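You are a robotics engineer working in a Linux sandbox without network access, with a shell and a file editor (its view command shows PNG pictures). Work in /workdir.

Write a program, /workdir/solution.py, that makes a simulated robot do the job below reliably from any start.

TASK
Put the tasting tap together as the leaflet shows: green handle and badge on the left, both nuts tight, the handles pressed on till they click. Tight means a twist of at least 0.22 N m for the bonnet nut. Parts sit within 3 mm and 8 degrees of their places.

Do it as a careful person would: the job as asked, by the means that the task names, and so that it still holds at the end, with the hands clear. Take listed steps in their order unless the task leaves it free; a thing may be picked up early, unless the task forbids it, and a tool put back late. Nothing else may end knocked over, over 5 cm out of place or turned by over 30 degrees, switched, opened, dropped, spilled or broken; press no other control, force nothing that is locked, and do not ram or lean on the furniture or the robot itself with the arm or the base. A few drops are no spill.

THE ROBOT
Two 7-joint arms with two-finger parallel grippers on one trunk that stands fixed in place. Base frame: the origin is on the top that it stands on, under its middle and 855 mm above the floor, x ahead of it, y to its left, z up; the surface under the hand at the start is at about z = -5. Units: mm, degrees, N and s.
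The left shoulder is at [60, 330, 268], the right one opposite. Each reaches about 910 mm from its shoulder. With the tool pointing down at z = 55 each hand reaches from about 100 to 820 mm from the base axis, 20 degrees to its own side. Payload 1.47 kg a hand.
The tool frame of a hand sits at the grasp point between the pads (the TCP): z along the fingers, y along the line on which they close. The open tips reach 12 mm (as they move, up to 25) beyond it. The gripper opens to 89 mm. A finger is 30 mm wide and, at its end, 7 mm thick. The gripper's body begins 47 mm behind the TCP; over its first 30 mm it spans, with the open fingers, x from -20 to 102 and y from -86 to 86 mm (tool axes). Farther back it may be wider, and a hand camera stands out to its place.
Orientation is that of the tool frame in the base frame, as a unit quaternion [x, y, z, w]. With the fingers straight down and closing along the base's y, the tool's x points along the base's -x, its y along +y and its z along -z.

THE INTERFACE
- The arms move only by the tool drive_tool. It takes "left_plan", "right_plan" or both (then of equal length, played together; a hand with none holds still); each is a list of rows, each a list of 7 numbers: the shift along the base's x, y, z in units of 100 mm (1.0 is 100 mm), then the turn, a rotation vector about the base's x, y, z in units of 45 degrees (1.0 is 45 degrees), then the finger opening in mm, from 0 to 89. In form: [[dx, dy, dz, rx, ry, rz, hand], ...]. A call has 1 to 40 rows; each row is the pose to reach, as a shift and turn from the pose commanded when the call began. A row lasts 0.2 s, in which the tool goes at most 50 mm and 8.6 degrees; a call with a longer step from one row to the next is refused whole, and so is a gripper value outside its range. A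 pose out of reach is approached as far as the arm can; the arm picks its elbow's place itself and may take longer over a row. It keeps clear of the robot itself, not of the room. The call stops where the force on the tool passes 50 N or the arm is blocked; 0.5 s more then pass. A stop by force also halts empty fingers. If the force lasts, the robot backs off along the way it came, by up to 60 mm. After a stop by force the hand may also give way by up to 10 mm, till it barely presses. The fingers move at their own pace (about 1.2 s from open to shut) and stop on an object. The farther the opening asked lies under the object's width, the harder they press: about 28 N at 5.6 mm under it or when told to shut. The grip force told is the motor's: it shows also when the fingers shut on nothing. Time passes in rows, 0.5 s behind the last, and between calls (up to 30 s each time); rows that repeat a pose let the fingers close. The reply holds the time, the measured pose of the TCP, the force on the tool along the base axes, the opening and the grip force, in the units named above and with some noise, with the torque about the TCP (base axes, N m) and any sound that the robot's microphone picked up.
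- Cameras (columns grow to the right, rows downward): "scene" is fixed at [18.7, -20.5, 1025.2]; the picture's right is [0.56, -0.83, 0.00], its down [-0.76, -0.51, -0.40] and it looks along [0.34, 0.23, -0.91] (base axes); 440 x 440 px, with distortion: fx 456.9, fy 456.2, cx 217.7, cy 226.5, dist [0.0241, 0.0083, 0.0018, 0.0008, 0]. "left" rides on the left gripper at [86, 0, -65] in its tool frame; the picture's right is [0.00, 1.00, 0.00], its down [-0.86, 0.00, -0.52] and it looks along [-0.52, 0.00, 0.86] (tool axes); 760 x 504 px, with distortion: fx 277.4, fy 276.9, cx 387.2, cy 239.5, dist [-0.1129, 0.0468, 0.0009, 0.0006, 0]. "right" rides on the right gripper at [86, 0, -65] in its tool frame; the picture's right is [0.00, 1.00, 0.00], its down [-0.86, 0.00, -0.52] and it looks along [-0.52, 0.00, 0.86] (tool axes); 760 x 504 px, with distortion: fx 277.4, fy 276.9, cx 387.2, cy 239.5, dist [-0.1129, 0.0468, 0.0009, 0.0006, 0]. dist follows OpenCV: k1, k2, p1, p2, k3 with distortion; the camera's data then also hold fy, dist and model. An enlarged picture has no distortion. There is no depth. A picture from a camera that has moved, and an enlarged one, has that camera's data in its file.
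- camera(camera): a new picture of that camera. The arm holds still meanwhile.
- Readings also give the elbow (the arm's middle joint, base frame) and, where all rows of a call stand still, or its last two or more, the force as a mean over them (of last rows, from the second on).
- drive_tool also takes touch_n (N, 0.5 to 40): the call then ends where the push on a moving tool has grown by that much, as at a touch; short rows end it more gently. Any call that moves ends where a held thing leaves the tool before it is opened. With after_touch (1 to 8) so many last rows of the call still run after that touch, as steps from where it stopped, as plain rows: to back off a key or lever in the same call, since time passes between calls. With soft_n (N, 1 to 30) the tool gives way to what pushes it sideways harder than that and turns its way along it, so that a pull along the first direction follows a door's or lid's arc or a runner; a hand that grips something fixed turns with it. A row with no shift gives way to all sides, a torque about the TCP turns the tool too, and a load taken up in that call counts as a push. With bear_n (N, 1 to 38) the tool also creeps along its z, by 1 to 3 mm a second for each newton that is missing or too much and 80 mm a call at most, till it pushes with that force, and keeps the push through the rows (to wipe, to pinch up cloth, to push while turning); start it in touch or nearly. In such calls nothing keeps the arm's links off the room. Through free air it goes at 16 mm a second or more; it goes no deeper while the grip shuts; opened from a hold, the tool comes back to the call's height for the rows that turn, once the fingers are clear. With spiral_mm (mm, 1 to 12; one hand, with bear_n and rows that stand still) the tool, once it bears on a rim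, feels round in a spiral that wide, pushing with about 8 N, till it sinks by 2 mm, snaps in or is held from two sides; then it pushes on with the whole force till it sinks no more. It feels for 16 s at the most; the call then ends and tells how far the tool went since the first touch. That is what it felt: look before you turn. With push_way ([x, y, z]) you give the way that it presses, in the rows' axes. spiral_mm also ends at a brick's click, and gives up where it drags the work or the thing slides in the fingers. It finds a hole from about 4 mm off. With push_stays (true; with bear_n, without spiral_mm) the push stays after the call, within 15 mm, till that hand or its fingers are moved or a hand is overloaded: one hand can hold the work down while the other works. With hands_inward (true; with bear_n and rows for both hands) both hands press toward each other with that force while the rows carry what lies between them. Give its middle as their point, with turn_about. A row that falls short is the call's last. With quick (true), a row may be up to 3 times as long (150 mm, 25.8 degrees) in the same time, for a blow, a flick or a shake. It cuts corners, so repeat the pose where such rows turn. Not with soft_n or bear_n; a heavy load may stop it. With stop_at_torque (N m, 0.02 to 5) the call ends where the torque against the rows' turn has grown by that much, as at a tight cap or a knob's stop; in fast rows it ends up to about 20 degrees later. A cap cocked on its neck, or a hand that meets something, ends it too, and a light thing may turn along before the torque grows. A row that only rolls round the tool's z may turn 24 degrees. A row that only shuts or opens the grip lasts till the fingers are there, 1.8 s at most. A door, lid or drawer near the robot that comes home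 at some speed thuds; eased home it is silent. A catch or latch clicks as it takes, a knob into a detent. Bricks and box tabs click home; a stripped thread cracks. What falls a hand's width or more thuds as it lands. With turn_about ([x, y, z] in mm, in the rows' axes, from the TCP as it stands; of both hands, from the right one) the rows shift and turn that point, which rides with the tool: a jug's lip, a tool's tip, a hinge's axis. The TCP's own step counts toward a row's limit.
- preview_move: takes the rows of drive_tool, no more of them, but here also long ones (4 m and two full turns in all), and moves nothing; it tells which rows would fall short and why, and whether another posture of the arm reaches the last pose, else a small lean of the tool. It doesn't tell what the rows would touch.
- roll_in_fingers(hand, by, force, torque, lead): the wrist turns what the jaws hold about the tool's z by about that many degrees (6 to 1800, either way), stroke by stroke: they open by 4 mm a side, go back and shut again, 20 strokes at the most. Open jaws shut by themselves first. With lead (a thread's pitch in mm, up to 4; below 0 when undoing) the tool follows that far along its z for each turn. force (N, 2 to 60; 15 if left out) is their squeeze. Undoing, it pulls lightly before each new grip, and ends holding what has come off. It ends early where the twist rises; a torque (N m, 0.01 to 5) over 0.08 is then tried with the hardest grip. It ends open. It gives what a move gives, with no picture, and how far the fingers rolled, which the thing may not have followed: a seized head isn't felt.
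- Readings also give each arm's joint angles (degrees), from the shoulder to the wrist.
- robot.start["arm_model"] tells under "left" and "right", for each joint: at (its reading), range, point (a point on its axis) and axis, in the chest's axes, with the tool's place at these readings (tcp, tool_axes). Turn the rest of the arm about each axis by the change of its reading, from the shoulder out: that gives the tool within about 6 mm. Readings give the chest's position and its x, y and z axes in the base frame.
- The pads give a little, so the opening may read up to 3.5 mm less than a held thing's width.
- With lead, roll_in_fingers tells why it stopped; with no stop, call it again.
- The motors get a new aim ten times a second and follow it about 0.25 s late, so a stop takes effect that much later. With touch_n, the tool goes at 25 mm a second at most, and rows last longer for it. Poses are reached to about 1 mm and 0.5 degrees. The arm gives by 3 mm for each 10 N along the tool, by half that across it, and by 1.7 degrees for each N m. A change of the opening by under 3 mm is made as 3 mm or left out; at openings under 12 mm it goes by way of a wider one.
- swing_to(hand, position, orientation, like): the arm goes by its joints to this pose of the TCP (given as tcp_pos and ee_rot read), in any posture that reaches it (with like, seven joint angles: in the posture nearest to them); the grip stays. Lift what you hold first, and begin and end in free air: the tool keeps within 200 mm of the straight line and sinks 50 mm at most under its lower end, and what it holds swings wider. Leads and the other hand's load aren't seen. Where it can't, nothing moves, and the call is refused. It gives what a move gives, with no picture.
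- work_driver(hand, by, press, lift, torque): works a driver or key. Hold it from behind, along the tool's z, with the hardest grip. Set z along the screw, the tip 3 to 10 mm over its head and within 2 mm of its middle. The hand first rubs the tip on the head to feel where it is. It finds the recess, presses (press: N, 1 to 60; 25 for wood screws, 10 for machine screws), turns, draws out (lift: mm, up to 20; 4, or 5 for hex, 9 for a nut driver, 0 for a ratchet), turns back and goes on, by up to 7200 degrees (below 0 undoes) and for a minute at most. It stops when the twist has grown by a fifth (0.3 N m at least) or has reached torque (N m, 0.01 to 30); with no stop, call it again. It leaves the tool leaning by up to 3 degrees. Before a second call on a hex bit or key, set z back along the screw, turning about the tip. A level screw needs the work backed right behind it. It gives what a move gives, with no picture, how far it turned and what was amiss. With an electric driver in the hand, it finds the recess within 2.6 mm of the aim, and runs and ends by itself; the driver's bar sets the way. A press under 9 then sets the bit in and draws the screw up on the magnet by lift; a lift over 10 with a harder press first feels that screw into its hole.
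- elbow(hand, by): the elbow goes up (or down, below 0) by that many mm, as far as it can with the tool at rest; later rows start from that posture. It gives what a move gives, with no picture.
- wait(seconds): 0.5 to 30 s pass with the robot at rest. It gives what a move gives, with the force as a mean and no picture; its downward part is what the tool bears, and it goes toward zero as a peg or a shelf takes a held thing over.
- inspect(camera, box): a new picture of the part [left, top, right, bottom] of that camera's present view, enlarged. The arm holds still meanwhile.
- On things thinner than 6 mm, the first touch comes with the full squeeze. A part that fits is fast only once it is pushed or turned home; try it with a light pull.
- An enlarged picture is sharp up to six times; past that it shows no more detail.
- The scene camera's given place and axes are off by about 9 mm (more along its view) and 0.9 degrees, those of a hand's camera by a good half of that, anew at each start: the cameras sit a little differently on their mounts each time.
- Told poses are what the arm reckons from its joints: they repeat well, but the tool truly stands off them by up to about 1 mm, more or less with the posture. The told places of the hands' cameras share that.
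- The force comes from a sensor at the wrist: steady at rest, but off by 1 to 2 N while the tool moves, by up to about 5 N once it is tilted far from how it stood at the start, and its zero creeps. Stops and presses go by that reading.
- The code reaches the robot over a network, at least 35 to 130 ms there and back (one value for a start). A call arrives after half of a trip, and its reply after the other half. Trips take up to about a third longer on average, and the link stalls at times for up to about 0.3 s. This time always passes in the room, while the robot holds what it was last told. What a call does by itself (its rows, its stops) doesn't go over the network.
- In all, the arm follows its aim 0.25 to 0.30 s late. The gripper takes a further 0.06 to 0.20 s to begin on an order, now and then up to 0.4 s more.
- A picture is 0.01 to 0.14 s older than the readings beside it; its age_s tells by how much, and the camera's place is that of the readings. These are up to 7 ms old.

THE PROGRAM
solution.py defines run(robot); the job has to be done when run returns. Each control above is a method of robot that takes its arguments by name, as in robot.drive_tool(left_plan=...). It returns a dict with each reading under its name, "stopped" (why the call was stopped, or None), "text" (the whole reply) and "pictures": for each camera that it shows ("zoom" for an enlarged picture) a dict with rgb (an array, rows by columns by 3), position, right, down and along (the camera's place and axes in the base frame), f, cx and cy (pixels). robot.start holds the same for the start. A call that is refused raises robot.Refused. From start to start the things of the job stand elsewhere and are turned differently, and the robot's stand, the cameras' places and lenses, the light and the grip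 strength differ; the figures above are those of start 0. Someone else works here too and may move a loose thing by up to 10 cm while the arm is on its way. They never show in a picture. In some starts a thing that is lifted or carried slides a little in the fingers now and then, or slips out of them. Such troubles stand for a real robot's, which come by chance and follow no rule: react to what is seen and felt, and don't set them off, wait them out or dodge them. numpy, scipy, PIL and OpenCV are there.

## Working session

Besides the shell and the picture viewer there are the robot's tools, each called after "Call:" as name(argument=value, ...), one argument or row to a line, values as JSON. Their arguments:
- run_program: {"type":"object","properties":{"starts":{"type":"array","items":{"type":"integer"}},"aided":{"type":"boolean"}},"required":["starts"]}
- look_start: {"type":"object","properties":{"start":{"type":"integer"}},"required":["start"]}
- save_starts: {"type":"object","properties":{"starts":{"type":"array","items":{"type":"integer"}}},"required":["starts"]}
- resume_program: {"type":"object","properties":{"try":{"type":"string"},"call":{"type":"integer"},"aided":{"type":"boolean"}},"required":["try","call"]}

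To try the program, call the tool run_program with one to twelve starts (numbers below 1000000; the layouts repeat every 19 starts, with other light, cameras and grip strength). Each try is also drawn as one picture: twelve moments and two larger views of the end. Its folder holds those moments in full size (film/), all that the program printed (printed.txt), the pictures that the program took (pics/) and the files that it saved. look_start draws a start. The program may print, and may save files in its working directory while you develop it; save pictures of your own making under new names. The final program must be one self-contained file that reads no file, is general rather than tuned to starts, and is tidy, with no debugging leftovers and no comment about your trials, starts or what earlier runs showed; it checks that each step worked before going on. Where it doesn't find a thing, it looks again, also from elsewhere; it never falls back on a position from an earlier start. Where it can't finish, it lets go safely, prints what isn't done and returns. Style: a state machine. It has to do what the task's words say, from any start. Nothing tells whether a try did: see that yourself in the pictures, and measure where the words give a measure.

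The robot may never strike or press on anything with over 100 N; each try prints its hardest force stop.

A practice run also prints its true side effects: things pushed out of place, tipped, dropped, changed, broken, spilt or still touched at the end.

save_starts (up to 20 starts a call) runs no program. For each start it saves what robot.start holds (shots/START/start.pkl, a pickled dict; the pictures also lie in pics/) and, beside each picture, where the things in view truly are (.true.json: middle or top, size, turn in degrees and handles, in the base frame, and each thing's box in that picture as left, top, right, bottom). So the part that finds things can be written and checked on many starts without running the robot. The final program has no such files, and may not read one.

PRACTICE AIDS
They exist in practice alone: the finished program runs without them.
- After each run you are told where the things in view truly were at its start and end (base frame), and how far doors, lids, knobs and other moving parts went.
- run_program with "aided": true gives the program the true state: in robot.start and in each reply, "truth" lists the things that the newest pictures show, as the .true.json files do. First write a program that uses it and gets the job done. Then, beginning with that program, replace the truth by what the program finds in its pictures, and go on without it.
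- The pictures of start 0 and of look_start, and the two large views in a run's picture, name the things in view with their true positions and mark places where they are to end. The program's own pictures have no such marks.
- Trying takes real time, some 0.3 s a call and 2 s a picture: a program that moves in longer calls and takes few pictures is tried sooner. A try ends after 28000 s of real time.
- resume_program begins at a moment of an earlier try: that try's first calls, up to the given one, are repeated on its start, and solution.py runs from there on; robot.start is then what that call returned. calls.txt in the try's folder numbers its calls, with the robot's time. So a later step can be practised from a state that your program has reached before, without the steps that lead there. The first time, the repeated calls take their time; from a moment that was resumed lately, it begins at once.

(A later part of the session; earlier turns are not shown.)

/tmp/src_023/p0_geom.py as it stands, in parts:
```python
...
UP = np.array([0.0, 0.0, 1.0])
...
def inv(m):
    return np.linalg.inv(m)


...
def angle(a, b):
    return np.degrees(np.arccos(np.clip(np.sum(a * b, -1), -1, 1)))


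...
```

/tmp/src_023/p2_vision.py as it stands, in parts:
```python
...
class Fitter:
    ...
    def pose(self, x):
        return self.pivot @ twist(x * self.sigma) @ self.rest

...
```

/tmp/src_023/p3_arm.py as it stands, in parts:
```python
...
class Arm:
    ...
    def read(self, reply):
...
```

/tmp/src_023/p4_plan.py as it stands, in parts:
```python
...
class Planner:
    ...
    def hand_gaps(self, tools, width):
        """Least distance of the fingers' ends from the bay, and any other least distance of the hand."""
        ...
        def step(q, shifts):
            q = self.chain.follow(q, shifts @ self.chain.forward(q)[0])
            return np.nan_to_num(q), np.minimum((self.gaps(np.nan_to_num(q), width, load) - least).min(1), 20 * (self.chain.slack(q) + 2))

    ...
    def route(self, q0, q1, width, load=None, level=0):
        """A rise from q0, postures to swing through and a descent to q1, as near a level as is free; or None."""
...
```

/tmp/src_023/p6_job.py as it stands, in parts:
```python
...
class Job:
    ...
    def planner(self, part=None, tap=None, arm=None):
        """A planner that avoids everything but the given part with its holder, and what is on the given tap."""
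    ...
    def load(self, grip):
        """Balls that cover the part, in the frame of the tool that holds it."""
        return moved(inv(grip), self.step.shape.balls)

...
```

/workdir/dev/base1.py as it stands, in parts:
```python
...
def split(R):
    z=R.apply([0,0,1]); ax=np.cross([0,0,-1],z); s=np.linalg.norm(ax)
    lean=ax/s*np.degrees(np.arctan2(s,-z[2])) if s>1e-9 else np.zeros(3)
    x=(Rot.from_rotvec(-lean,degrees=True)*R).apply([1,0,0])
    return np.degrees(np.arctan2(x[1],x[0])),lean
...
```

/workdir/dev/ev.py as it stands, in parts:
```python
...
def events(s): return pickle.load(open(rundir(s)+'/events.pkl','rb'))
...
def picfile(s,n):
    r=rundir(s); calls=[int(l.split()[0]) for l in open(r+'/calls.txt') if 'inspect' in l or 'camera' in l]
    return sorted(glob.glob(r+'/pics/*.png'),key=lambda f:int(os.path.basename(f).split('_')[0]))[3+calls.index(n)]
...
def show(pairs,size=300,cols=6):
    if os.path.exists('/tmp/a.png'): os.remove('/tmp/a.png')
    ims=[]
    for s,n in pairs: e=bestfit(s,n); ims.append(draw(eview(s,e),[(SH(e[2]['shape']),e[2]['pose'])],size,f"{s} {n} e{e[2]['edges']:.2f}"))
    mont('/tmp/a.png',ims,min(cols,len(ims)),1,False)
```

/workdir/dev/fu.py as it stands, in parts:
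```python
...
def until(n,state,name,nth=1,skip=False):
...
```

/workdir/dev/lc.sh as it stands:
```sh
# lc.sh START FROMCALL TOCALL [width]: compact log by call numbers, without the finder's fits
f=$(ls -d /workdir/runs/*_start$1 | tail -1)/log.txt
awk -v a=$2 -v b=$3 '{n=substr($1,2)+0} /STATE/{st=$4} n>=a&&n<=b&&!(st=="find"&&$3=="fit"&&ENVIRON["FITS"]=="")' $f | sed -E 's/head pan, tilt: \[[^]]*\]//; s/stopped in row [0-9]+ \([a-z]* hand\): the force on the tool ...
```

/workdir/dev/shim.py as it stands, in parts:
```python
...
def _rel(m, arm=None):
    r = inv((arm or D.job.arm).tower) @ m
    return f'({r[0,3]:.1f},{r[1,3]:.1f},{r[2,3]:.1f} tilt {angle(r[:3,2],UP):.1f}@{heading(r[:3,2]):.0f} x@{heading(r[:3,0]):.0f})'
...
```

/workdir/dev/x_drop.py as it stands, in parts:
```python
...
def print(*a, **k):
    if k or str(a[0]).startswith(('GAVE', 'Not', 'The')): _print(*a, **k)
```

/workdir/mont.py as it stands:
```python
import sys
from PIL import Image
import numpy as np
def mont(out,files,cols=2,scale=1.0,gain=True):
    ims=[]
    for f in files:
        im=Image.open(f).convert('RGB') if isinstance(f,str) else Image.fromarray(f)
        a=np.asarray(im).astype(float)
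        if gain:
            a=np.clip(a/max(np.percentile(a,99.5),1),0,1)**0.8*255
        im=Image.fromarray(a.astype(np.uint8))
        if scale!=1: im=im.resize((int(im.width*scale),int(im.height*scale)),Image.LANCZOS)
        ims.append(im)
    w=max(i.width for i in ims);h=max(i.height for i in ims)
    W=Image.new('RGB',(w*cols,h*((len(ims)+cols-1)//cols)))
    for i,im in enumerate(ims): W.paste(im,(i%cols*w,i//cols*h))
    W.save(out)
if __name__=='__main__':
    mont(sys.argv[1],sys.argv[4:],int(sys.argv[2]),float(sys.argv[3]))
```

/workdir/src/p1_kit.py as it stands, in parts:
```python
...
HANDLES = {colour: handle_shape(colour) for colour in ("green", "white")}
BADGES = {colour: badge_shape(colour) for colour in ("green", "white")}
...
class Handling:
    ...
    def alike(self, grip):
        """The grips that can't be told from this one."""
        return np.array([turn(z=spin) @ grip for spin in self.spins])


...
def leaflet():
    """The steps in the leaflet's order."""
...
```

```bash
cd /workdir && FITS=1 sh dev/lc.sh 31 334 350 | head -60; cat dev/vt.py
```

```text
[334] fit STEM (-30.4,57.8,159.7 t0.2@-15 x@0) [-0.4 0.3 -0.3] e0.93 c1.00 s0.92
[334] fit STEM (-30.7,57.8,159.5 t0.3@-10 x@0) [-0.7 0.3 -0.5] e0.92 c1.00 s0.92
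[334] find right lever
[335] swing l (20.1,250.2,400.1 t0.2@138 x@90) w 21.7 dq 1 
[338] fit RING (-96.2,189.6,12.1 t0.0@50 x@-0) [-1.2 -0.4 0.1] e0.80 c1.00 s0.80
[339] fit RING (-96.2,279.4,12.2 t0.0@25 x@-0) [-1.2 -0.6 0.2] e0.75 c1.00 s0.74
[340] fit LEVER (-10.5,194.3,0.0 t0.0@-54 x@-0) [-0.5 4.3 0.] e0.31 c0.33 s0.13
[341] fit LEVER (-10.4,281.3,0.0 t0.0@36 x@-0) [-0.4 1.3 0.] e0.38 c0.68 s0.34
[341] fit LEVER (-11.4,279.1,10.5 t7.2@65 x@-0) [-1. -2.2 10.5] e0.63 c0.92 s0.60
[341] fit LEVER (-11.4,279.2,11.6 t7.3@65 x@-0) [-1.9 -3.9 -3.3] e0.63 c0.92 s0.62
[341] fit LEVER (-9.4,283.2,45.9 t173.6@-119 x@0) [1. 1.9 -29.1] e0.84 c0.84 s0.72
[341] fit LEVER (-11.5,279.0,9.6 t7.2@65 x@-1) [-1.1 -2.3 21.5] e0.63 c0.92 s0.56
[341] fit LEVER (-11.2,279.1,11.8 t7.4@68 x@-0) [-0.8 -2.2 -0.3] e0.65 c0.90 s0.63
[341] fit LEVER (-9.6,283.0,43.5 t171.3@-110 x@0) [-0.2 -0.2 -2.4] e0.99 c0.78 s0.97
[341] fit LEVER (-9.5,283.2,45.2 t171.3@-111 x@1) [-1.1 -2. -15.6] e0.99 c0.84 s0.94
[341] fit LEVER (-13.8,276.9,-4.1 t10.0@44 x@-1) [-0.4 0.9 24.5] e0.44 c0.90 s0.36
[341] fit LEVER (-9.5,283.1,44.7 t172.3@-119 x@1) [-0.7 -1.3 -13.1] e0.99 c0.82 s0.96
[341] fit LEVER (-9.6,282.8,42.0 t171.0@-123 x@0) [0.4 0.7 8.] e0.99 c0.76 s0.96
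[341] fit LEVER (-9.6,283.0,43.2 t171.3@-110 x@0) [-0. -0. -0.3] e0.99 c0.77 s0.97
[341] fit LEVER (-9.5,283.1,44.9 t172.2@-119 x@1) [-0.9 -1.8 -13.5] e0.99 c0.82 s0.95
[341] fit LEVER (-11.6,278.8,8.0 t7.2@65 x@-0) [2. 6.5 38.6] e0.62 c0.92 s0.42
[341] fit LEVER (-9.5,283.1,44.5 t171.2@-111 x@1) [-0.6 -1.6 -10.9] e0.99 c0.81 s0.96
[341] fit LEVER (-9.7,282.7,41.8 t172.4@-116 x@0) [0.5 1.4 10.1] e0.99 c0.73 s0.95
[341] approach right lever
[341] TROUBLE approach right lever Trouble('the right lever is out of reach')
[341] recover right lever
[342] drive l (19.9,249.6,399.7 t0.3@165 x@90) w 39.5 
[342] find right lever
[345] fit RING (-96.2,279.3,12.2 t0.0@37 x@-0) [-1.2 -0.7 0.2] e0.72 c1.00 s0.71
[346] fit RING (-96.3,189.4,12.1 t0.0@42 x@-0) [-1.3 -0.6 0.1] e0.81 c1.00 s0.80
[347] fit LEVER (-10.6,194.3,0.0 t0.0@-27 x@-0) [-0.6 4.3 0.] e0.28 c0.37 s0.13
[348] fit LEVER (-10.4,281.3,0.0 t0.1@62 x@-0) [-0.4 1.3 0.] e0.38 c0.68 s0.34
[348] fit LEVER (-10.9,277.7,9.1 t9.0@79 x@-0) [-0.5 -3.6 9.] e0.67 c0.90 s0.64
[348] fit LEVER (-11.2,279.1,12.9 t7.6@68 x@-0) [-1.7 -4.1 -1.9] e0.66 c0.87 s0.65
[348] fit LEVER (-9.5,283.2,46.3 t173.4@-117 x@0) [0.9 1.8 -28.7] e0.83 c0.83 s0.71
[348] fit LEVER (-11.5,279.2,9.6 t6.8@65 x@-1) [-1. -2.1 21.6] e0.61 c0.95 s0.55
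[348] fit LEVER (-12.0,279.2,12.1 t7.9@56 x@-0) [-1.6 -2.1 0.1] e0.63 c0.97 s0.62
[348] fit LEVER (-9.7,282.9,43.6 t172.0@-111 x@0) [-0.2 -0.3 -2.7] e0.99 c0.89 s0.98
[348] fit LEVER (-9.5,283.2,45.3 t172.0@-111 x@1) [-1. -2.1 -15.9] e0.99 c0.88 s0.95
[348] fit LEVER (-12.4,275.1,-15.8 t8.7@87 x@0) [0.9 -0.5 12.4] e0.43 c0.88 s0.41
[348] fit LEVER (-9.6,283.1,44.7 t171.2@-111 x@1) [-0.7 -1.4 -13.5] e0.98 c0.99 s0.96
[348] fit LEVER (-9.7,282.8,42.5 t171.1@-110 x@0) [0.4 0.8 8.1] e0.98 c0.99 s0.97
[348] fit LEVER (-9.7,282.9,43.2 t171.5@-110 x@0) [-0. -0. -0.3] e0.98 c0.99 s0.98
[348] fit LEVER (-9.6,283.1,44.6 t171.2@-111 x@1) [-0.9 -1.8 -13.8] e0.98 c0.99 s0.96
[348] fit LEVER (-14.7,273.4,-38.8 t6.4@38 x@0) [-1.3 0.2 -8.1] e0.49 c0.92 s0.48
[348] fit LEVER (-9.6,283.1,44.5 t171.4@-110 x@1) [-0.5 -1.4 -11.] e0.98 c0.99 s0.97
[348] fit LEVER (-9.8,282.7,41.9 t172.1@-111 x@0) [0.5 1.3 10.3] e0.99 c0.86 s0.97
[348] approach right lever
[348] TROUBLE approach right lever Trouble('the right lever is out of reach')
[348] recover right lever
[349] drive l (19.9,249.6,399.7 t0.3@165 x@90) w 39.5 
[349] find right lever
import sys,pickle,glob; sys.path[:0]=['/workdir/dev','/workdir']
from mont import mont
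from kin import layout
for f in sorted(glob.glob('/workdir/src/p*.py')): exec(compile(open(f).read(),f,'exec'))
np.set_printoptions(precision=2,suppress=True,linewidth=200)
def tower(s):
    T,yaw,_=layout(s); return shift(*T)@turn(z=yaw)
CAM=EYE.copy(); CAM[:3]=np.array([[0,1,0],[-.8557,0,-.5174],[-.5174,0,.8557],[86,0,-65]]).T
def oldview(run,n,w=89,m=np.zeros(6)):
    wide=View(pickle.load(open(f'/workdir/runs/{run}/{n[:-1] if n[-1]=="z" else n.split("_")[0]}.pkl','rb')))
    return View(pickle.load(open(f'/workdir/runs/{run}/{n}.pkl','rb')),twist(m),wide.told@inv(CAM),w)
def draw(v,items,size=380,text=''):
    im=(np.clip(v.rgb/np.percentile(v.rgb,99.5),0,1)**.7*255).astype(np.uint8); U=[]; D=[]
    for sh,pose in items:
        F=Fitter(v,sh,pose,np.ones(6)); P,uv,n,_=F.outline(np.zeros(6))
        if len(P)==0: U.append(v.project([place(pose)])); continue
        off,cl=F.nearest_edges(uv,n,2*F.grain); U.append(uv); D+=list(zip(uv,cl/(1+(off/F.grain)**4)))
    U=np.concatenate(U); c=(U.min(0)+U.max(0))/2; r=max((U.max(0)-U.min(0)).max()*.62,40); k=size/2/r
    M=np.array([[-k,0,size/2+k*c[0]],[0,-k,size/2+k*c[1]]]); im=cv2.warpAffine(im,M,(size,size),flags=cv2.INTER_CUBIC if k>1 else cv2.INTER_AREA)
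    for u,a in D: cv2.circle(im,tuple(np.rint((M@np.r_[u,1])*16).astype(int).tolist()),16,(0,255,255) if a>.5 else (255,0,255),-1,cv2.LINE_AA,4)
    cv2.putText(im,text,(3,14),0,.45,(255,255,0),1,cv2.LINE_AA)
    return im
```

```bash
cd /workdir && python - <<'E'
exec(open('dev/ev.py').read())
show([(31,341),(25,266),(27,230),(22,80),(22,83),(22,74)],420,3)
E
grep -n "DROP" runs/023_start31/log.txt runs/023_start33/log.txt runs/023_start23/log.txt| cut -c1-140
```

```text
runs/023_start31/log.txt:163:[118 171s] DROP drip grid (14.4,111.4,230.9 tilt 1.5@12 x@-1)
runs/023_start31/log.txt:731:[295 389s] DROP left lever (9.1,193.8,131.5 tilt 0.4@-176 x@-18)
runs/023_start31/log.txt:1269:[485 625s] DROP left seal ring (-21.3,99.1,249.1 tilt 0.1@-57 x@-38)
runs/023_start31/log.txt:1381:[547 718s] DROP left bonnet nut (-37.4,38.1,271.4 tilt 0.7@-23 x@55)
runs/023_start31/log.txt:1663:[621 835s] DROP green badge (120.1,-148.3,136.9 tilt 24.5@-172 x@-64)
runs/023_start31/log.txt:2841:[835 1188s] DROP white badge (90.7,-168.5,159.7 tilt 1.4@-103 x@-1)
runs/023_start31/log.txt:3171:[913 1298s] DROP green handle (-9.8,-254.5,99.5 tilt 0.4@-77 x@0)
runs/023_start33/log.txt:84:[85 128s] DROP drip grid (63.7,163.1,225.0 tilt 1.0@48 x@-0)
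runs/023_start33/log.txt:234:[179 269s] DROP left lever (-9.3,96.4,215.2 tilt 0.1@55 x@-37)
runs/023_start33/log.txt:819:[357 519s] DROP left seal ring (-30.0,58.4,251.8 tilt 0.2@-155 x@-75)
runs/023_start33/log.txt:1246:[586 874s] DROP left bonnet nut (-36.8,-28.0,247.3 tilt 1.0@-20 x@39)
runs/023_start33/log.txt:1404:[654 974s] DROP green badge (88.4,-25.1,218.2 tilt 0.4@-44 x@1)
runs/023_start33/log.txt:2010:[801 1236s] DROP white badge (77.1,-70.8,226.1 tilt 0.3@5 x@0)
runs/023_start33/log.txt:2337:[885 1371s] DROP green handle (21.4,-170.0,163.8 tilt 1.2@150 x@-5)
runs/023_start23/log.txt:417:[178 322s] DROP drip grid (-85.1,10.7,240.8 tilt 1.2@-36 x@-1)
runs/023_start23/log.txt:535:[246 438s] DROP left lever (-1.9,134.5,133.9 tilt 0.8@27 x@-6)
runs/023_start23/log.txt:983:[420 685s] DROP left seal ring (-30.1,58.5,252.1 tilt 0.3@-139 x@-75)
runs/023_start23/log.txt:1531:[736 1249s] DROP left bonnet nut (-33.4,34.4,268.9 tilt 0.3@-34 x@54)
runs/023_start23/log.txt:1665:[813 1350s] DROP green badge (106.2,-167.9,146.2 tilt 0.2@147 x@0)
runs/023_start23/log.txt:2103:[953 1535s] DROP green handle (-0.3,-234.4,113.7 tilt 0.2@9 x@2)
```

View /tmp/a.png

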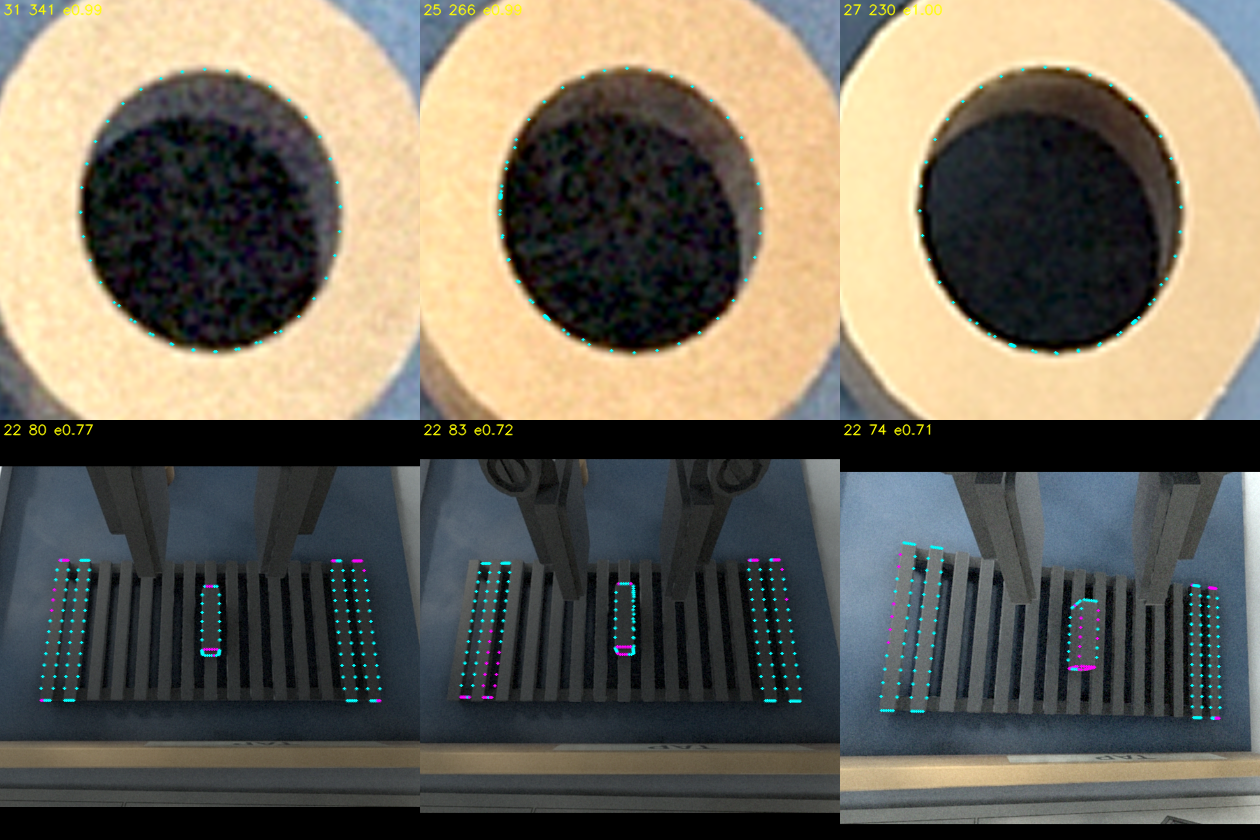

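```bash
cd /workdir && sh dev/lc.sh 25 248 300 170 | grep -v " fit " | head -60; grep -n "passed 50\|over 50\|blocked" runs/023_start2[35]/log.txt | cut -c1-260 | head
```

```text
[248] drive l (-9.9,279.9,73.9 t0.1@-19 x@150) w 8.1 
[249] drive l (-9.6,279.9,109.2 t0.1@-19 x@150) w 8.1 
[250] drive l (-10.1,280.3,144.1 t0.1@-19 x@150) w 8.1 
[250] carry left lever
[253] drive l (-9.5,280.0,174.5 t0.1@-19 x@150) w 8.1 
[254] swing l (-31.0,56.8,290.9 t0.5@-95 x@90) w 8.1 dq 1 
[254] DROP left lever (-30.7,56.7,216.2 t0.1@-165 x@-60)
[255] drive l (-29.7,57.5,290.9 t0.5@-95 x@90) w 17.9 
[256] drive l (-29.8,57.5,290.8 t0.5@-95 x@90) w 0.0 
[256] TROUBLE carry left lever Trouble('dropped left lever')
[256] recover left lever
[257] drive l (-29.8,57.7,305.7 t0.5@-95 x@90) w 0.0 
[258] drive l (-30.6,57.9,366.0 t0.5@-95 x@90) w 0.0 
[259] drive l (-30.6,57.8,365.9 t0.5@-95 x@90) w 40.0 
[259] find left lever
[260] swing l (19.6,250.0,400.1 t0.1@41 x@90) w 40.0 dq 3 
[266] approach left lever
[267] drive l (19.9,249.7,400.0 t0.2@-4 x@90) w 28.1 
[268] swing l (-10.1,189.4,233.8 t0.3@-12 x@75) w 28.1 dq 0 
[269] drive l (-10.4,189.9,144.8 t0.3@-12 x@75) w 28.1 
[269] grasp left lever
[272] drive l (-9.9,190.2,109.6 t0.2@-12 x@75) w 28.1 T 
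[275] drive l (-10.1,190.2,73.7 t0.2@-12 x@75) w 28.1 T 
[276] drive l (-9.9,190.1,74.1 t0.2@-12 x@75) w 8.1 
[277] drive l (-9.9,190.1,74.1 t0.2@-12 x@75) w 8.1 
[278] drive l (-9.9,190.0,109.6 t0.2@-12 x@75) w 8.1 
[279] drive l (-10.0,189.9,144.4 t0.2@-12 x@75) w 8.1 
[279] carry left lever
[282] swing l (-30.5,57.7,320.8 t0.7@-139 x@30) w 8.1 dq 1 
[283] drive l (-29.1,56.3,303.1 t1.3@-164 x@30) F [-1.6 2.8 21.3] w 8.1 
[283] TROUBLE carry left lever Trouble('the left arm stopped on its way (None)')
[283] recover left lever
[284] drive l (-30.6,57.3,305.0 t0.7@-131 x@30) w 8.1 
[285] drive l (-30.4,57.6,366.2 t0.8@-143 x@30) w 8.1 
[285] carry left lever
[288] swing l (-27.6,55.9,298.3 t2.9@168 x@-0) F [0.1 0.7 21.4] w 8.1 dq 1 
[288] TROUBLE carry left lever Trouble('the left arm stopped on its way (None)')
[288] recover left lever
[289] drive l (-30.0,57.5,299.9 t1.6@175 x@-0) w 8.1 
[290] drive l (-29.6,57.5,360.5 t1.6@179 x@-0) w 8.1 
[290] carry left lever
[293] swing l (-29.4,55.8,295.0 t5.9@-171 x@15) F [-2.1 2.6 25.6] w 8.1 dq 2 
[293] TROUBLE carry left lever Trouble('the left arm stopped on its way (None)')
[293] recover left lever
[294] drive l (-30.8,57.4,295.2 t5.0@-168 x@15) F [0.2 -0.3 1.] w 8.1 
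[295] drive l (-31.7,57.7,354.7 t4.9@-168 x@15) w 8.1 
[295] set_down left lever
[296] swing l (-9.4,189.1,133.4 t4.9@-61 x@120) w 8.1 dq 1 
[297] drive l (-9.8,189.1,62.0 t4.9@-60 x@120) w 8.1 T 
[298] drive l (-9.4,189.0,62.4 t4.9@-61 x@120) w 21.6 
[299] drive l (-9.5,188.8,134.5 t4.8@-62 x@120) w 21.6 
[299] find left lever
[300] drive l (-9.7,189.0,223.9 t4.8@-62 x@120) w 21.6 
```

```bash
cd /workdir && FITS=1 sh dev/lc.sh 33 355 375 150 | grep -v "LEVER\|GRID" | head -40
```

```text
[355] fit RING (-95.8,280.0,80.5 t0.2@-15 x@0) [-0.8 -0.5 -1.2] e0.96 c0.19 s0.74
[355] fit RING (-95.9,280.0,80.5 t0.3@-16 x@0) [-0.9 -0.5 -1.2] e0.96 c0.19 s0.76
[356] swing l (-29.8,53.9,305.7 t10.1@-91 x@-90) w 18.8 dq 2 
[357] drive l (-29.8,53.7,275.8 t10.1@-91 x@-90) w 18.8 
[357] DROP left seal ring (-30.0,58.4,251.8 t0.2@-155 x@-75)
[358] drive l (-29.3,52.4,275.4 t10.1@-91 x@-90) w 28.7 
[359] drive l (-29.1,52.5,275.6 t10.1@-91 x@-90) w 17.5 
[359] TROUBLE carry left seal ring Trouble('dropped left seal ring')
[359] recover left seal ring
[360] drive l (-29.7,52.7,291.5 t10.1@-91 x@-90) w 17.5 
[361] drive l (-29.8,52.6,351.5 t10.1@-91 x@-90) w 17.5 
[362] drive l (-29.7,52.8,351.2 t10.1@-91 x@-90) w 39.6 
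[362] find left seal ring
[363] swing l (20.9,249.9,400.0 t0.3@-84 x@90) w 39.6 dq 1 
[366] fit RING (-94.6,189.8,12.1 t0.0@39 x@-0) [0.4 -0.2 0.1] e0.87 c1.00 s0.87
[366] approach left seal ring
[367] drive l (20.9,249.7,399.9 t0.3@-84 x@90) w 39.6 
[368] swing l (-92.0,192.2,254.0 t10.0@44 x@45) w 39.6 dq 2 
[369] drive l (-92.5,192.4,103.9 t10.2@43 x@45) w 39.6 
[369] cpu 9
[369] grasp left seal ring
[371] fit RING (-94.7,189.8,12.0 t0.0@-7 x@-0) [-0.1 -0. -0.1] e0.94 c0.98 s0.94
[372] drive l (-91.9,192.4,69.2 t10.2@45 x@45) w 39.6 T 
[374] fit RING (-94.5,189.9,11.8 t0.0@-32 x@0) [0.1 0.1 -0.2] e0.98 c0.52 s0.90
[375] drive l (-92.2,192.6,34.4 t10.2@45 x@45) w 39.6 T 
```

```bash
cd /workdir; grep -h "stopped" runs/023_start2[35]/log.txt | grep -v "force on the tool changed" | cut -c1-330 | sed -E 's/q \[[^]]*\]//; s/head pan, tilt: \[[^]]*\]//' | head -12
```

```text
[145 264s]     drive l (29.9,184.9,400.1 tilt 0.2@-41 x@10)  F [-0.4 -0.2  0.1] w 12.0   heard: thud | stopped in row 2 (left hand): the held thing left the tool; the commanded pose is now the measured one
[348 570s]     drive r (-260.4,-82.1,25.7 tilt 44.5@-23 x@-145)  F [0.9 0.1 6.2] w 0.0   stops so far: 1, the hardest at 50 N | stopped in row 1 (right hand): the force on the tool passed its limit at 50 N (the readings are from after the stop); the commanded pose is now the measured one
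[151 247s]     drive l (29.8,184.8,399.4 tilt 0.2@-90 x@10)  F [ 0.3 -0.2  0.3] w 17.2   heard: thud, thud | stopped in row 1 (left hand): the held thing left the tool; the commanded pose is now the measured one
[185 300s]     swing l (57.3,221.8,259.1 tilt 15.9@155 x@-26)  F [-0.4  0.2  0.1] w 0.0  dq 99 heard: thud | stopped (left hand): the held thing left the tool; the commanded pose is now the measured one
[185 300s] TROUBLE carry drip grid Trouble('the left arm stopped on its way (stopped (left hand): the held thing left the tool; the commanded pose is now the measured one)')
[283 427s] TROUBLE carry left lever Trouble('the left arm stopped on its way (None)')
[288 432s] TROUBLE carry left lever Trouble('the left arm stopped on its way (None)')
[293 437s] TROUBLE carry left lever Trouble('the left arm stopped on its way (None)')
[329 487s] TROUBLE carry left lever Trouble('the left arm stopped on its way (None)')
[334 492s] TROUBLE carry left lever Trouble('the left arm stopped on its way (None)')
[339 497s] TROUBLE carry left lever Trouble('the left arm stopped on its way (None)')
[371 552s] TROUBLE carry left lever Trouble('the left arm stopped on its way (None)')
```

```bash
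cd /workdir && sh dev/lc.sh 23 336 349 170 | awk '/ fit /{c[$1]++; if(c[$1]>2) next} {print}' | head -40; grep -n "hardest at" runs/023_start25/log.txt | sed -E 's/q \[[^]]*\]//; s/head pan, tilt: \[[^]]*\]//' | cut -c1-250 | head -2;  sh dev/lc.sh 23 128 146 170 | grep -v " fit "; sh dev/lc.sh 25 140 152 170 | grep -v " fit ";  sh dev/lc.sh 25 176 186 170 | grep -v " fit "
```

```text
[337] fit LEVER (-333.2,-82.9,-7.5 t80.7@10 x@15) [-5.4 1.4 -10.1] e0.54 c1.00 s0.51
[337] fit LEVER (-333.7,-82.5,-3.6 t86.8@12 x@14) [-0.5 0.4 3.9] e0.47 c1.00 s0.47
[337] approach right lever
[338] drive r (-238.4,-136.2,83.9 t51.2@-32 x@-139) F [-1.1 0.4 2.8] w 17.2 
[339] drive r (-239.0,-136.2,234.0 t51.0@-32 x@-139) F [-1.1 0.3 2.4] w 17.2 
[340] swing r (-191.3,-183.4,205.1 t44.5@-22 x@-146) F [-0.7 0. 2.2] w 17.2 dq 2 
[341] drive r (-252.5,-116.5,84.9 t44.5@-21 x@-146) F [-0.5 0.1 2.4] w 17.2 
[341] grasp right lever
[343] fit LEVER (-333.3,-82.6,-7.9 t80.5@10 x@15) [-0.1 0.2 -0.4] e0.57 c1.00 s0.57
[343] fit LEVER (-333.3,-82.6,-8.0 t80.0@10 x@16) [0. 0.1 -0.1] e0.61 c1.00 s0.61
[344] drive r (-257.1,-99.9,55.6 t44.0@-22 x@-146) F [-0.5 0.4 2.6] w 17.2 T 
[346] fit LEVER (-333.8,-82.0,-8.7 t80.2@10 x@19) [-0.5 0.6 -0.7] e0.54 c1.00 s0.54
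[346] fit LEVER (-333.8,-82.3,-8.2 t81.9@11 x@24) [-0. -0.3 0.6] e0.53 c1.00 s0.53
[347] drive r (-262.1,-82.6,23.7 t44.5@-22 x@-145) F [-0.5 0.2 2.4] w 17.2 T 
[348] drive r (-260.4,-82.1,25.7 t44.5@-23 x@-145) F [0.9 0.1 6.2] w 0.0 stops so far: 1, the hardest at 50 N | stopped in row 1 (right hand): the force on the tool passe
[349] drive r (-260.5,-82.2,25.8 t44.4@-23 x@-145) F [-0.5 0.3 2.3] w 14.0 stops so far: 1, the hardest at 50 N
976:[533 779s]     swing l (-35.8,78.3,255.4 tilt 9.6@41 x@48)  F [-3.4  5.9 -1. ] w 19.5  dq 28 stops so far: 1, the hardest at 68 N | stopped (left hand): the force on the tool passed its limit at 68 N (the readings are from after the stop); the co
979:[534 780s]     drive l (-35.1,76.1,271.8 tilt 9.6@43 x@48)  F [-0.4  0.   0. ] w 19.5   stops so far: 1, the hardest at 68 N
[128] drive l (29.8,184.9,399.9 t0.2@-41 x@10) w 82.8 
[129] drive l (29.8,184.9,399.9 t0.2@-41 x@10) w 82.8 
[130] drive l (29.8,184.9,399.9 t0.2@-41 x@10) w 82.8 
[131] drive l (29.8,184.9,399.9 t0.2@-41 x@10) w 82.8 
[131] TROUBLE approach drip grid Trouble('the drip grid is out of reach')
[131] cpu 22
[131] recover drip grid
[132] drive l (29.8,184.9,399.9 t0.2@-41 x@10) w 82.8 
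[132] find drip grid
[140] cpu 6
[140] approach drip grid
[141] drive l (29.8,184.9,400.3 t0.2@-41 x@10) w 28.4 
[142] drive l (29.8,184.9,400.3 t0.2@-41 x@10) w 28.4 
[143] drive l (29.8,184.9,400.3 t0.2@-41 x@10) w 28.4 
[144] drive l (29.8,184.9,400.3 t0.2@-41 x@10) w 28.4 
[145] drive l (29.9,184.9,400.1 t0.2@-41 x@10) w 12.0 heard: thud | stopped in row 2 (left hand): the held thing left the tool
[146] drive l (29.9,184.9,400.0 t0.2@-41 x@10) w 16.4 
[146] cpu 6
[146] approach drip grid
[147] drive l (29.9,184.7,399.6 t0.2@-135 x@10) w 28.1 
[148] drive l (29.9,184.7,399.6 t0.2@-135 x@10) w 28.1 
[149] drive l (29.9,184.7,399.6 t0.2@-135 x@10) w 28.1 
[150] drive l (29.9,184.7,399.6 t0.2@-135 x@10) w 28.1 
[151] drive l (29.8,184.8,399.4 t0.2@-90 x@10) w 17.2 heard: thud, thud | stopped in row 1 (left hand): the held thing left the tool
[152] drive l (29.8,184.7,399.6 t0.2@-90 x@10) w 17.2 
[177] drive l (56.8,221.7,38.9 t15.9@155 x@-26) w 28.1 T 
[178] drive l (57.0,221.8,39.2 t15.9@155 x@-26) F [0.6 -0.4 1.7] w 8.1 
[179] drive l (56.9,221.8,39.2 t15.9@155 x@-26) F [0.7 -0.4 1.7] w 8.1 
[180] drive l (56.8,222.0,73.8 t15.9@155 x@-26) w 8.1 
[181] drive l (56.6,221.4,108.9 t15.9@155 x@-26) w 8.1 
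[181] carry drip grid
[184] drive l (57.0,221.9,258.9 t15.9@155 x@-26) w 8.1 
[185] swing l (57.3,221.8,259.1 t15.9@155 x@-26) w 0.0 dq 99 heard: thud | stopped (left hand): the held thing left the tool
[185] TROUBLE carry drip grid Trouble('the left arm stopped on its way (stopped (left hand): the held thing left the tool)')
[185] recover drip grid
[186] drive l (56.9,221.8,274.5 t16.0@155 x@-26) w 0.0 
```

```bash
cd /workdir && python - <<'E'
exec(open('dev/ev.py').read())
ims=[]
for s,n in ((22,91),(23,134)):
    ims.append(cv2.imread(picfile(s,n))[...,::-1].copy())
mont('/tmp/a.png',ims,2,.7,False)
E
sh dev/lc.sh 25 526 535 170 | grep -v " fit "
```

```text
[526] drive l (-92.1,191.7,34.3 t10.1@29 x@30) w 19.5 
[527] drive l (-92.1,191.7,34.3 t10.1@29 x@30) w 19.5 
[528] drive l (-91.7,191.8,69.9 t10.0@30 x@30) w 19.5 
[529] drive l (-91.7,191.4,104.6 t9.9@29 x@30) w 19.5 
[529] carry right seal ring
[532] drive l (-92.5,192.0,193.9 t10.1@29 x@30) w 19.5 
[533] swing l (-35.8,78.3,255.4 t9.6@41 x@48) F [-3.4 5.9 -1.] w 19.5 dq 28 stops so far: 1, the hardest at 68 N | stopped (left hand): the force on the tool passed its l
[533] TROUBLE carry right seal ring Trouble('the left arm stopped on its way (stopped (left hand): the force on the tool passed its limit at 68 N (the readings are from a
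[533] recover right seal ring
[534] drive l (-35.1,76.1,271.8 t9.6@43 x@48) w 19.5 stops so far: 1, the hardest at 68 N
[535] drive l (-34.9,77.2,331.2 t9.6@43 x@48) w 19.5 stops so far: 1, the hardest at 68 N
[535] carry right seal ring
```

View /tmp/a.png

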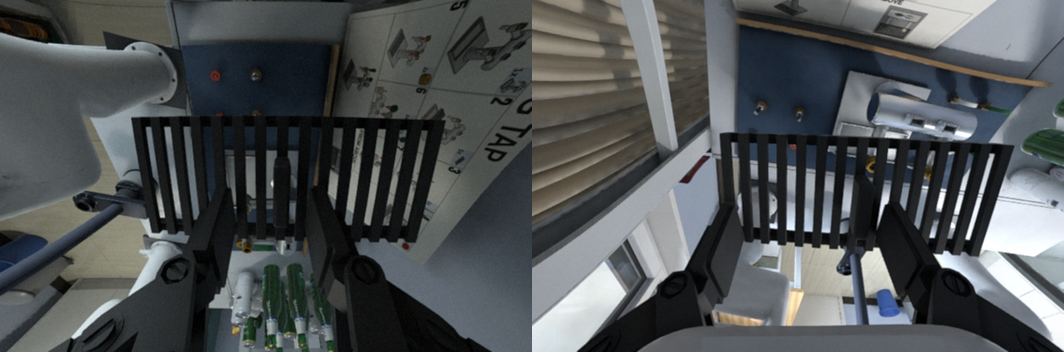

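```bash
cd /workdir; python - <<'E'
exec(open('dev/ev.py').read())
show([(22,793),(22,899),(23,822),(27,776),(31,659),(31,847),(33,665),(33,811),(27,102),(31,129),(25,198),(23,189),(27,324),(25,891),(25,583),(23,745),(22,509),(23,263)],270,6)
E
```

```text
(no output)
```

View /tmp/a.png

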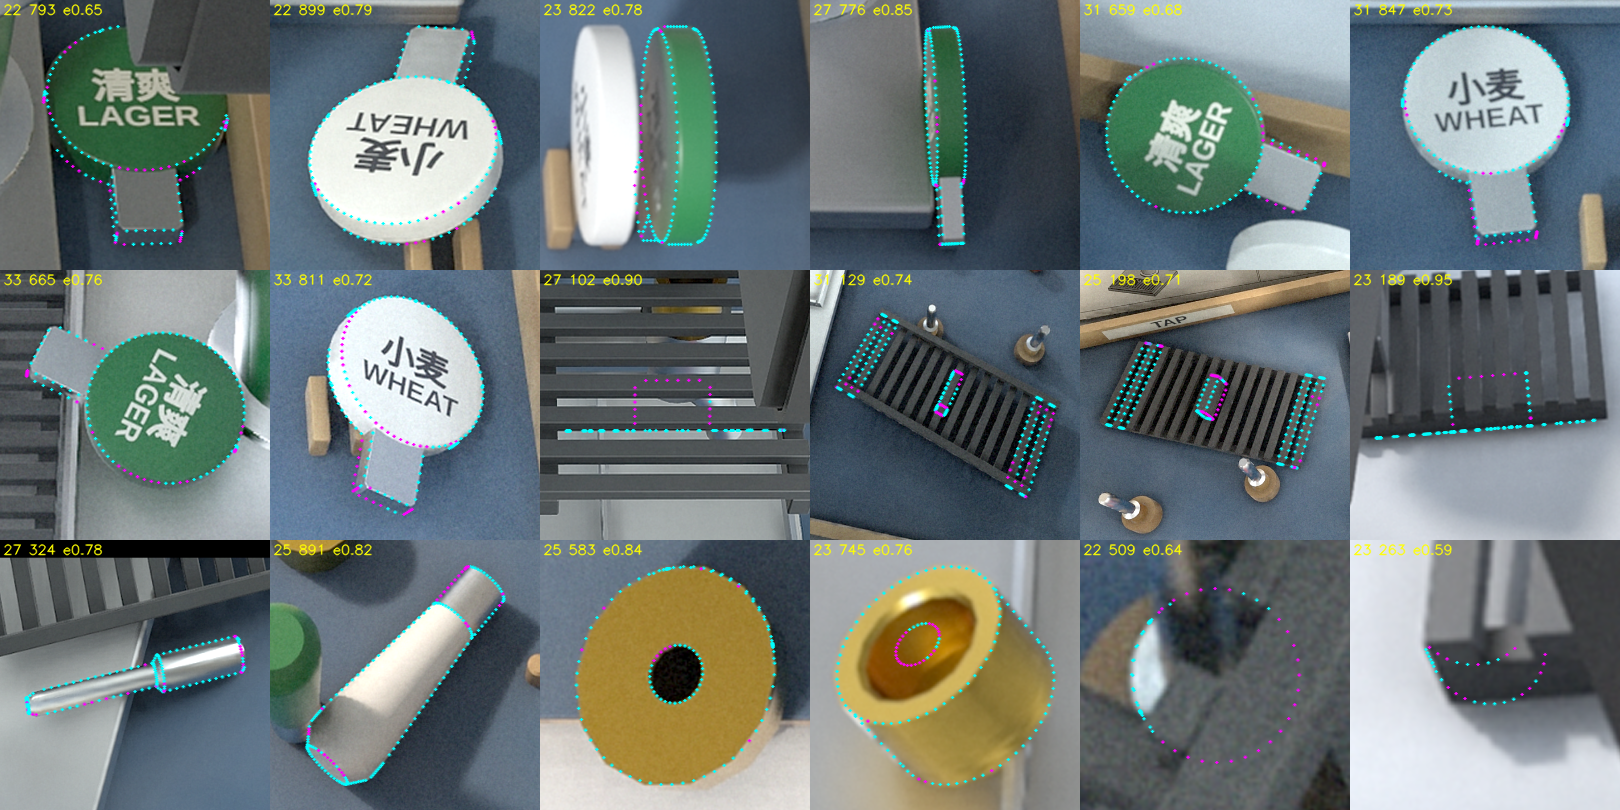

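```bash
cd /workdir && cat dev/fu.py; sed -n 1,200p dev/fake.py | cut -c1-220
```

```text
# exec this; job=until(layout, state, stepname[, nth]) runs the fake till that state begins
__name__='x'
exec(open('/workdir/dev/fake.py').read())
class Stop(BaseException): pass
def until(n,state,name,nth=1,skip=False):
    global R
    R=Fake(n); os.makedirs(f'/tmp/fake/u',exist_ok=True); os.chdir(f'/tmp/fake/u'); D.state=''
    D.job=job=Job(_Proxy(R)); f=getattr(job,state); c=[0]
    def g():
        if job.step.name==name:
            c[0]+=1
            if c[0]==nth: raise Stop
        return f()
    setattr(job,state,g)
    if skip:
        while job.step.name!=name:
            st=job.todo.pop(0); job.done.append(st)
            p=next(p for p in R.P if p[0] is st.shape and p[1][2,3]<100); p[1]=R.T@st.seat
    try: job.run()
    except Stop: pass
    delattr(job,state)
    return job
def why(pl,tools,width):
    names=['pad','back','link','knuckle']*2+['palm','box','camera','stalk']; T=pl.arm.tower
    for tool in tools:
        c=apply(inv(tool),pl.balls[:,:3]); G=np.array([box_gap(c,b.low,b.high)-pl.balls[:,3] for b in fingers(width)+HAND]); i,j=np.unravel_index(G.argmin(),G.shape)
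        print('   ',_rel(tool@turn(x=180),pl.arm),names[i],round(G.min(),1),moved(inv(T),pl.balls[j:j+1])[0].round(),'bay',np.ravel(pl.hand_gaps(tool[None],width)).round(1))
"""Kinematic stand-in for the robot: tests the state machine and the planner without pictures. usage: fake.py starts"""
import os; os.environ['OMP_NUM_THREADS']='1'
exec(open('/workdir/dev/pt.py').read().split("def park(a)")[0])
exec(open('/workdir/dev/shim.py').read())
class Fake:
    class Refused(Exception): pass
    def __init__(s,n,P=None,T=None):
        s.start=pickle.load(open(f'/workdir/shots/{n}/start.pkl','rb')); s.T=tower(n) if T is None else T; s.P=P or truth_parts(n); s.t=0
        s.A={h:Arm(s,h) for h in('left','right')}; s.held={}
        for a in s.A.values(): setq(a,a.q)
    def reply(s,**k):
        o=dict(stopped=None,text='',time_s=s.t); o.update(k)
        for h,a in s.A.items():
            if h in s.held: p,g=s.held[h]; p[1]=a.tool@g
            o.update({h+'_tcp_pos':place(a.tool),h+'_ee_rot':Rotation.from_matrix(a.tool[:3,:3]).as_quat(),h+'_joint angles':a.q,h+'_ft_force':[0,0,0],h+'_width':a.width})
        return o
    def drive_tool(s,left_plan=None,right_plan=None,touch_n=None,bear_n=None,**k):
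        h='left' if left_plan else 'right'; a=s.A[h]; rows=np.array(left_plan or right_plan); assert len(rows)<=40; m0=a.tool
        d=np.diff(np.r_[np.zeros((1,7)),rows],axis=0); assert np.linalg.norm(d[:,:3],axis=1).max()<=.5 and np.linalg.norm(d[:,3:6],axis=1).max()*45<=8.6
        for r in rows:
            q=a.chain.follow(a.q[None],stepped(m0,r[:6]*[100,100,100,45,45,45]),rounds=5)[0]; s.t+=.2
            if np.isnan(q).any() or (a.chain.slack(q)<-4 and q[3]>45): print('   LIMIT',D.state,D.job.step.name,a.q); break
            setq(a,q)
        s.t+=.5; w=rows[-1,6]
        if h in s.held and w>a.width:
            p=s.held.pop(h)[0]; m=s.T@D.job.step.seat@shift(z=D.job.step.handling.proud)
            if np.linalg.norm(place(m)-place(p[1]))<4: p[1]=m
        if h not in s.held:
            for p in s.P:
                pw=D.job.take.hold.width if D.job.take else 0
                if w<pw<a.width and ball_gap(np.r_[along(a.tool,fingertip(pw)-4),0][None],moved(p[1],p[0].balls))<9 and p[0] is D.job.step.shape: s.held[h]=p,inv(a.tool)@p[1]; w=pw; break
            a.width=w
        return s.reply(**({'heard':'snap'} if bear_n else {}))
    def swing_to(s,hand,position,orientation,like):
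        a=s.A[hand]; s.t+=1+np.abs(like-a.q).max()/50; setq(a,np.array(like)); return s.reply()
    def roll_in_fingers(s,hand,**k):
        p=min((p for p in s.P if p[0] is NUT),key=lambda p:np.linalg.norm(place(p[1])-place(s.A[hand].tool))); p[1][2,3]=s.T[2,3]+182; s.t+=100
        return s.reply(stopped='the twist at the wrist rose to the torque asked for')
    def wait(s,seconds): s.t+=seconds; return s.reply()
    def camera(s,camera):
        p=dict(s.start['pictures'][camera])
        if camera in s.A: p.update(zip(('right','down','along','position'),(s.A[camera].tool@CAM)[:3].T))
        return dict(pictures={camera:p,'zoom':p})
    def inspect(s,camera,box): return s.camera(camera)
def truth_parts(n):
    if os.path.exists('/workdir/dev/poses.pkl'):
        P=[p for p in parts(n%19) if p[0] is not NUT and p[0] not in HANDLES.values()]
        P=[[a,tower(n)@inv(tower(n%19))@b] for a,b in P]
        return P+[[NUT if k=='NUT' else HANDLES[k[7:]],tower(n)@m] for k,m in pickle.load(open('/workdir/dev/poses.pkl','rb'))[n%19]]
    return parts(n)
def _fit(self):
    g=self.pose(np.zeros(6)); sh=LEVER if self.shape is STEM else self.shape
    c={COLLARS:[R.T@Calibration.BETWEEN],COLLAR:[R.T@t@shift(z=COLLAR_Z) for t in TAPS.values()],SLOT:[R.T@t for t in SLOTS.values()]}.get(sh) or [p[1] for p in R.P if p[0] is sh]
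    m=min(c,key=lambda m:np.linalg.norm(place(m)-place(g))); m=m@turn(z=heading((inv(m)@g)[:3,0]))
    seen=self.view.shows(apply(m,self.shape.extent)).mean()
    if seen<.35: print('   HIDDEN',D.state,D.job.step.name,_name(self.shape),round(seen,2))
    ok=float(np.linalg.norm(place(m)-place(g))<25); return Fit(m if ok else g,ok,ok,0)
def _init(self,view,shape,guess,sigma,pivot=None): self.view,self.shape,self.sigma,self.pivot,self.rest=view,shape,np.array(sigma,float),EYE,guess
Fitter.__init__=_init
find_board=lambda v:(R.T,.5)
Search.__init__=lambda s,arm,view,before,known:setattr(s,'arm',arm)
Search.parts=lambda s,shape,count:[Part(shape,p[1],LYING,1.) for p in R.P if p[0] is shape and (inv(R.T)@p[1])[1,3]*s.arm.sign>80 and p[1][2,3]<100]
_run=run
def one(n,**k):
    global R
    R=Fake(n,**k); os.makedirs(f'/tmp/fake/{n}',exist_ok=True); os.chdir(f'/tmp/fake/{n}'); print(n,end=': ',flush=True); _run(R); print('   robot %.0f s, cpu %.0f s, calls %d'%(R.t,time.process_time(),D.n),flush=True)
if __name__=='__main__': one(int(sys.argv[1]))
```

```bash
cd /workdir && cat > dev/rc.py <<'E'
# reach cases: python dev/rc.py START:CALL ...
import sys
exec(open('/workdir/dev/fu.py').read())
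import collections
def ev(s): return pickle.load(open(sorted(glob.glob(f'/workdir/runs/*_start{s}'))[-1]+'/events.pkl','rb'))
def SH(n): return HANDLES[n[7:]] if n.startswith('HANDLE_') else BADGES[n[6:]] if n.startswith('BADGE_') else globals()[n]
def case(s,n):
    d=max((e for e in ev(s) if e[0]=='fit' and e[1]==n),key=lambda e:e[2]['edges'])[2]; sh=SH(d['shape']); m=inv(d['tower'])@d['pose']
    name=next(st.name for st in leaflet() if st.shape is sh)
    job=until(s,'approach',name,skip=True); part=next(p for p in job.loose if p.shape is sh)
    next(p for p in R.P if p[1] is part.pose)[1]=R.T@m; part.pose=R.T@m
    return job,part
if len(sys.argv)>1:
  for a in sys.argv[1:]:
    job,part=case(*map(int,a.split(':'))); print(a,_rel(part.pose))
    for arm in job.arms.values():
        pl=job.planner(part,arm=arm); H=job.step.handling
        for room in (9,):
            takes=pl.takes(part,H,room)
            tools=[(h,part.pose@g) for h in H.holds for g in H.alike(h.grip) if angle((part.pose@g)[:3,2],-UP)<65]
            g=np.array([np.ravel(pl.hand_gaps(t[None],min(h.width+room,89))) for h,t in tools])
            print('  ',arm.side,'tools',len(tools),'tips ok',(g[:,0]>0).sum(),'rest ok',(g[:,1]>1).sum(),'both',((g[:,0]>0)&(g[:,1]>1)).sum(),'takes',len(takes),'routes',sum(job.planner(arm=arm).route(arm.q,t.q,t.opening) is not None for t in takes[:12:3]))
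E
python dev/rc.py 22:899 23:822 27:776 31:847 33:811 27:324 2>&1 | grep -v "^ *HIDDEN"
```

```text
Traceback (most recent call last):
  File "/workdir/dev/rc.py", line 15, in <module>
    job,part=case(*map(int,a.split(':'))); print(a,_rel(part.pose))
             ~~~~^^^^^^^^^^^^^^^^^^^^^^^^
  File "/workdir/dev/rc.py", line 10, in case
    job=until(s,'approach',name,skip=True); part=next(p for p in job.loose if p.shape is sh)
  File "<string>", line 7, in until
  File "<string>", line 8, in __init__
  File "<string>", line 50, in truth_parts
  File "<string>", line 13, in parts
KeyError: 22
```

```bash
cd /workdir && sed -i "s/job=until(s,/job=until(s%19,/" dev/rc.py && python dev/rc.py 22:899 23:822 27:776 31:847 33:811 27:324 2>&1 | grep -v "^ *HIDDEN"
```

```text
22:899 (94.2,-107.5,7.7 tilt 81.2@-108 x@-42)
   right tools 48 tips ok 22 rest ok 0 both 0 takes 0 routes 0
   left tools 48 tips ok 22 rest ok 0 both 0 takes 0 routes 0
23:822 (106.4,-169.4,-0.0 tilt 0.1@-41 x@0)
   right tools 42 tips ok 40 rest ok 1 both 1 takes 6 routes 2
   left tools 42 tips ok 40 rest ok 1 both 1 takes 4 routes 0
27:776 (106.2,-105.3,3.6 tilt 61.3@93 x@0)
   right tools 20 tips ok 4 rest ok 0 both 0 takes 0 routes 0
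   left tools 20 tips ok 4 rest ok 0 both 0 takes 0 routes 0
31:847 (60.8,-171.5,8.2 tilt 88.8@96 x@62)
   right tools 48 tips ok 26 rest ok 0 both 0 takes 0 routes 0
   left tools 48 tips ok 26 rest ok 0 both 0 takes 0 routes 0
33:811 (96.5,-201.3,21.1 tilt 96.1@75 x@180)
   right tools 48 tips ok 2 rest ok 1 both 1 takes 7 routes 3
   left tools 48 tips ok 2 rest ok 1 both 1 takes 0 routes 0
27:324 (18.1,134.7,5.7 tilt 75.2@-63 x@-68)
   right tools 296 tips ok 42 rest ok 15 both 4 takes 0 routes 0
   left tools 296 tips ok 42 rest ok 15 both 4 takes 10 routes 4
```

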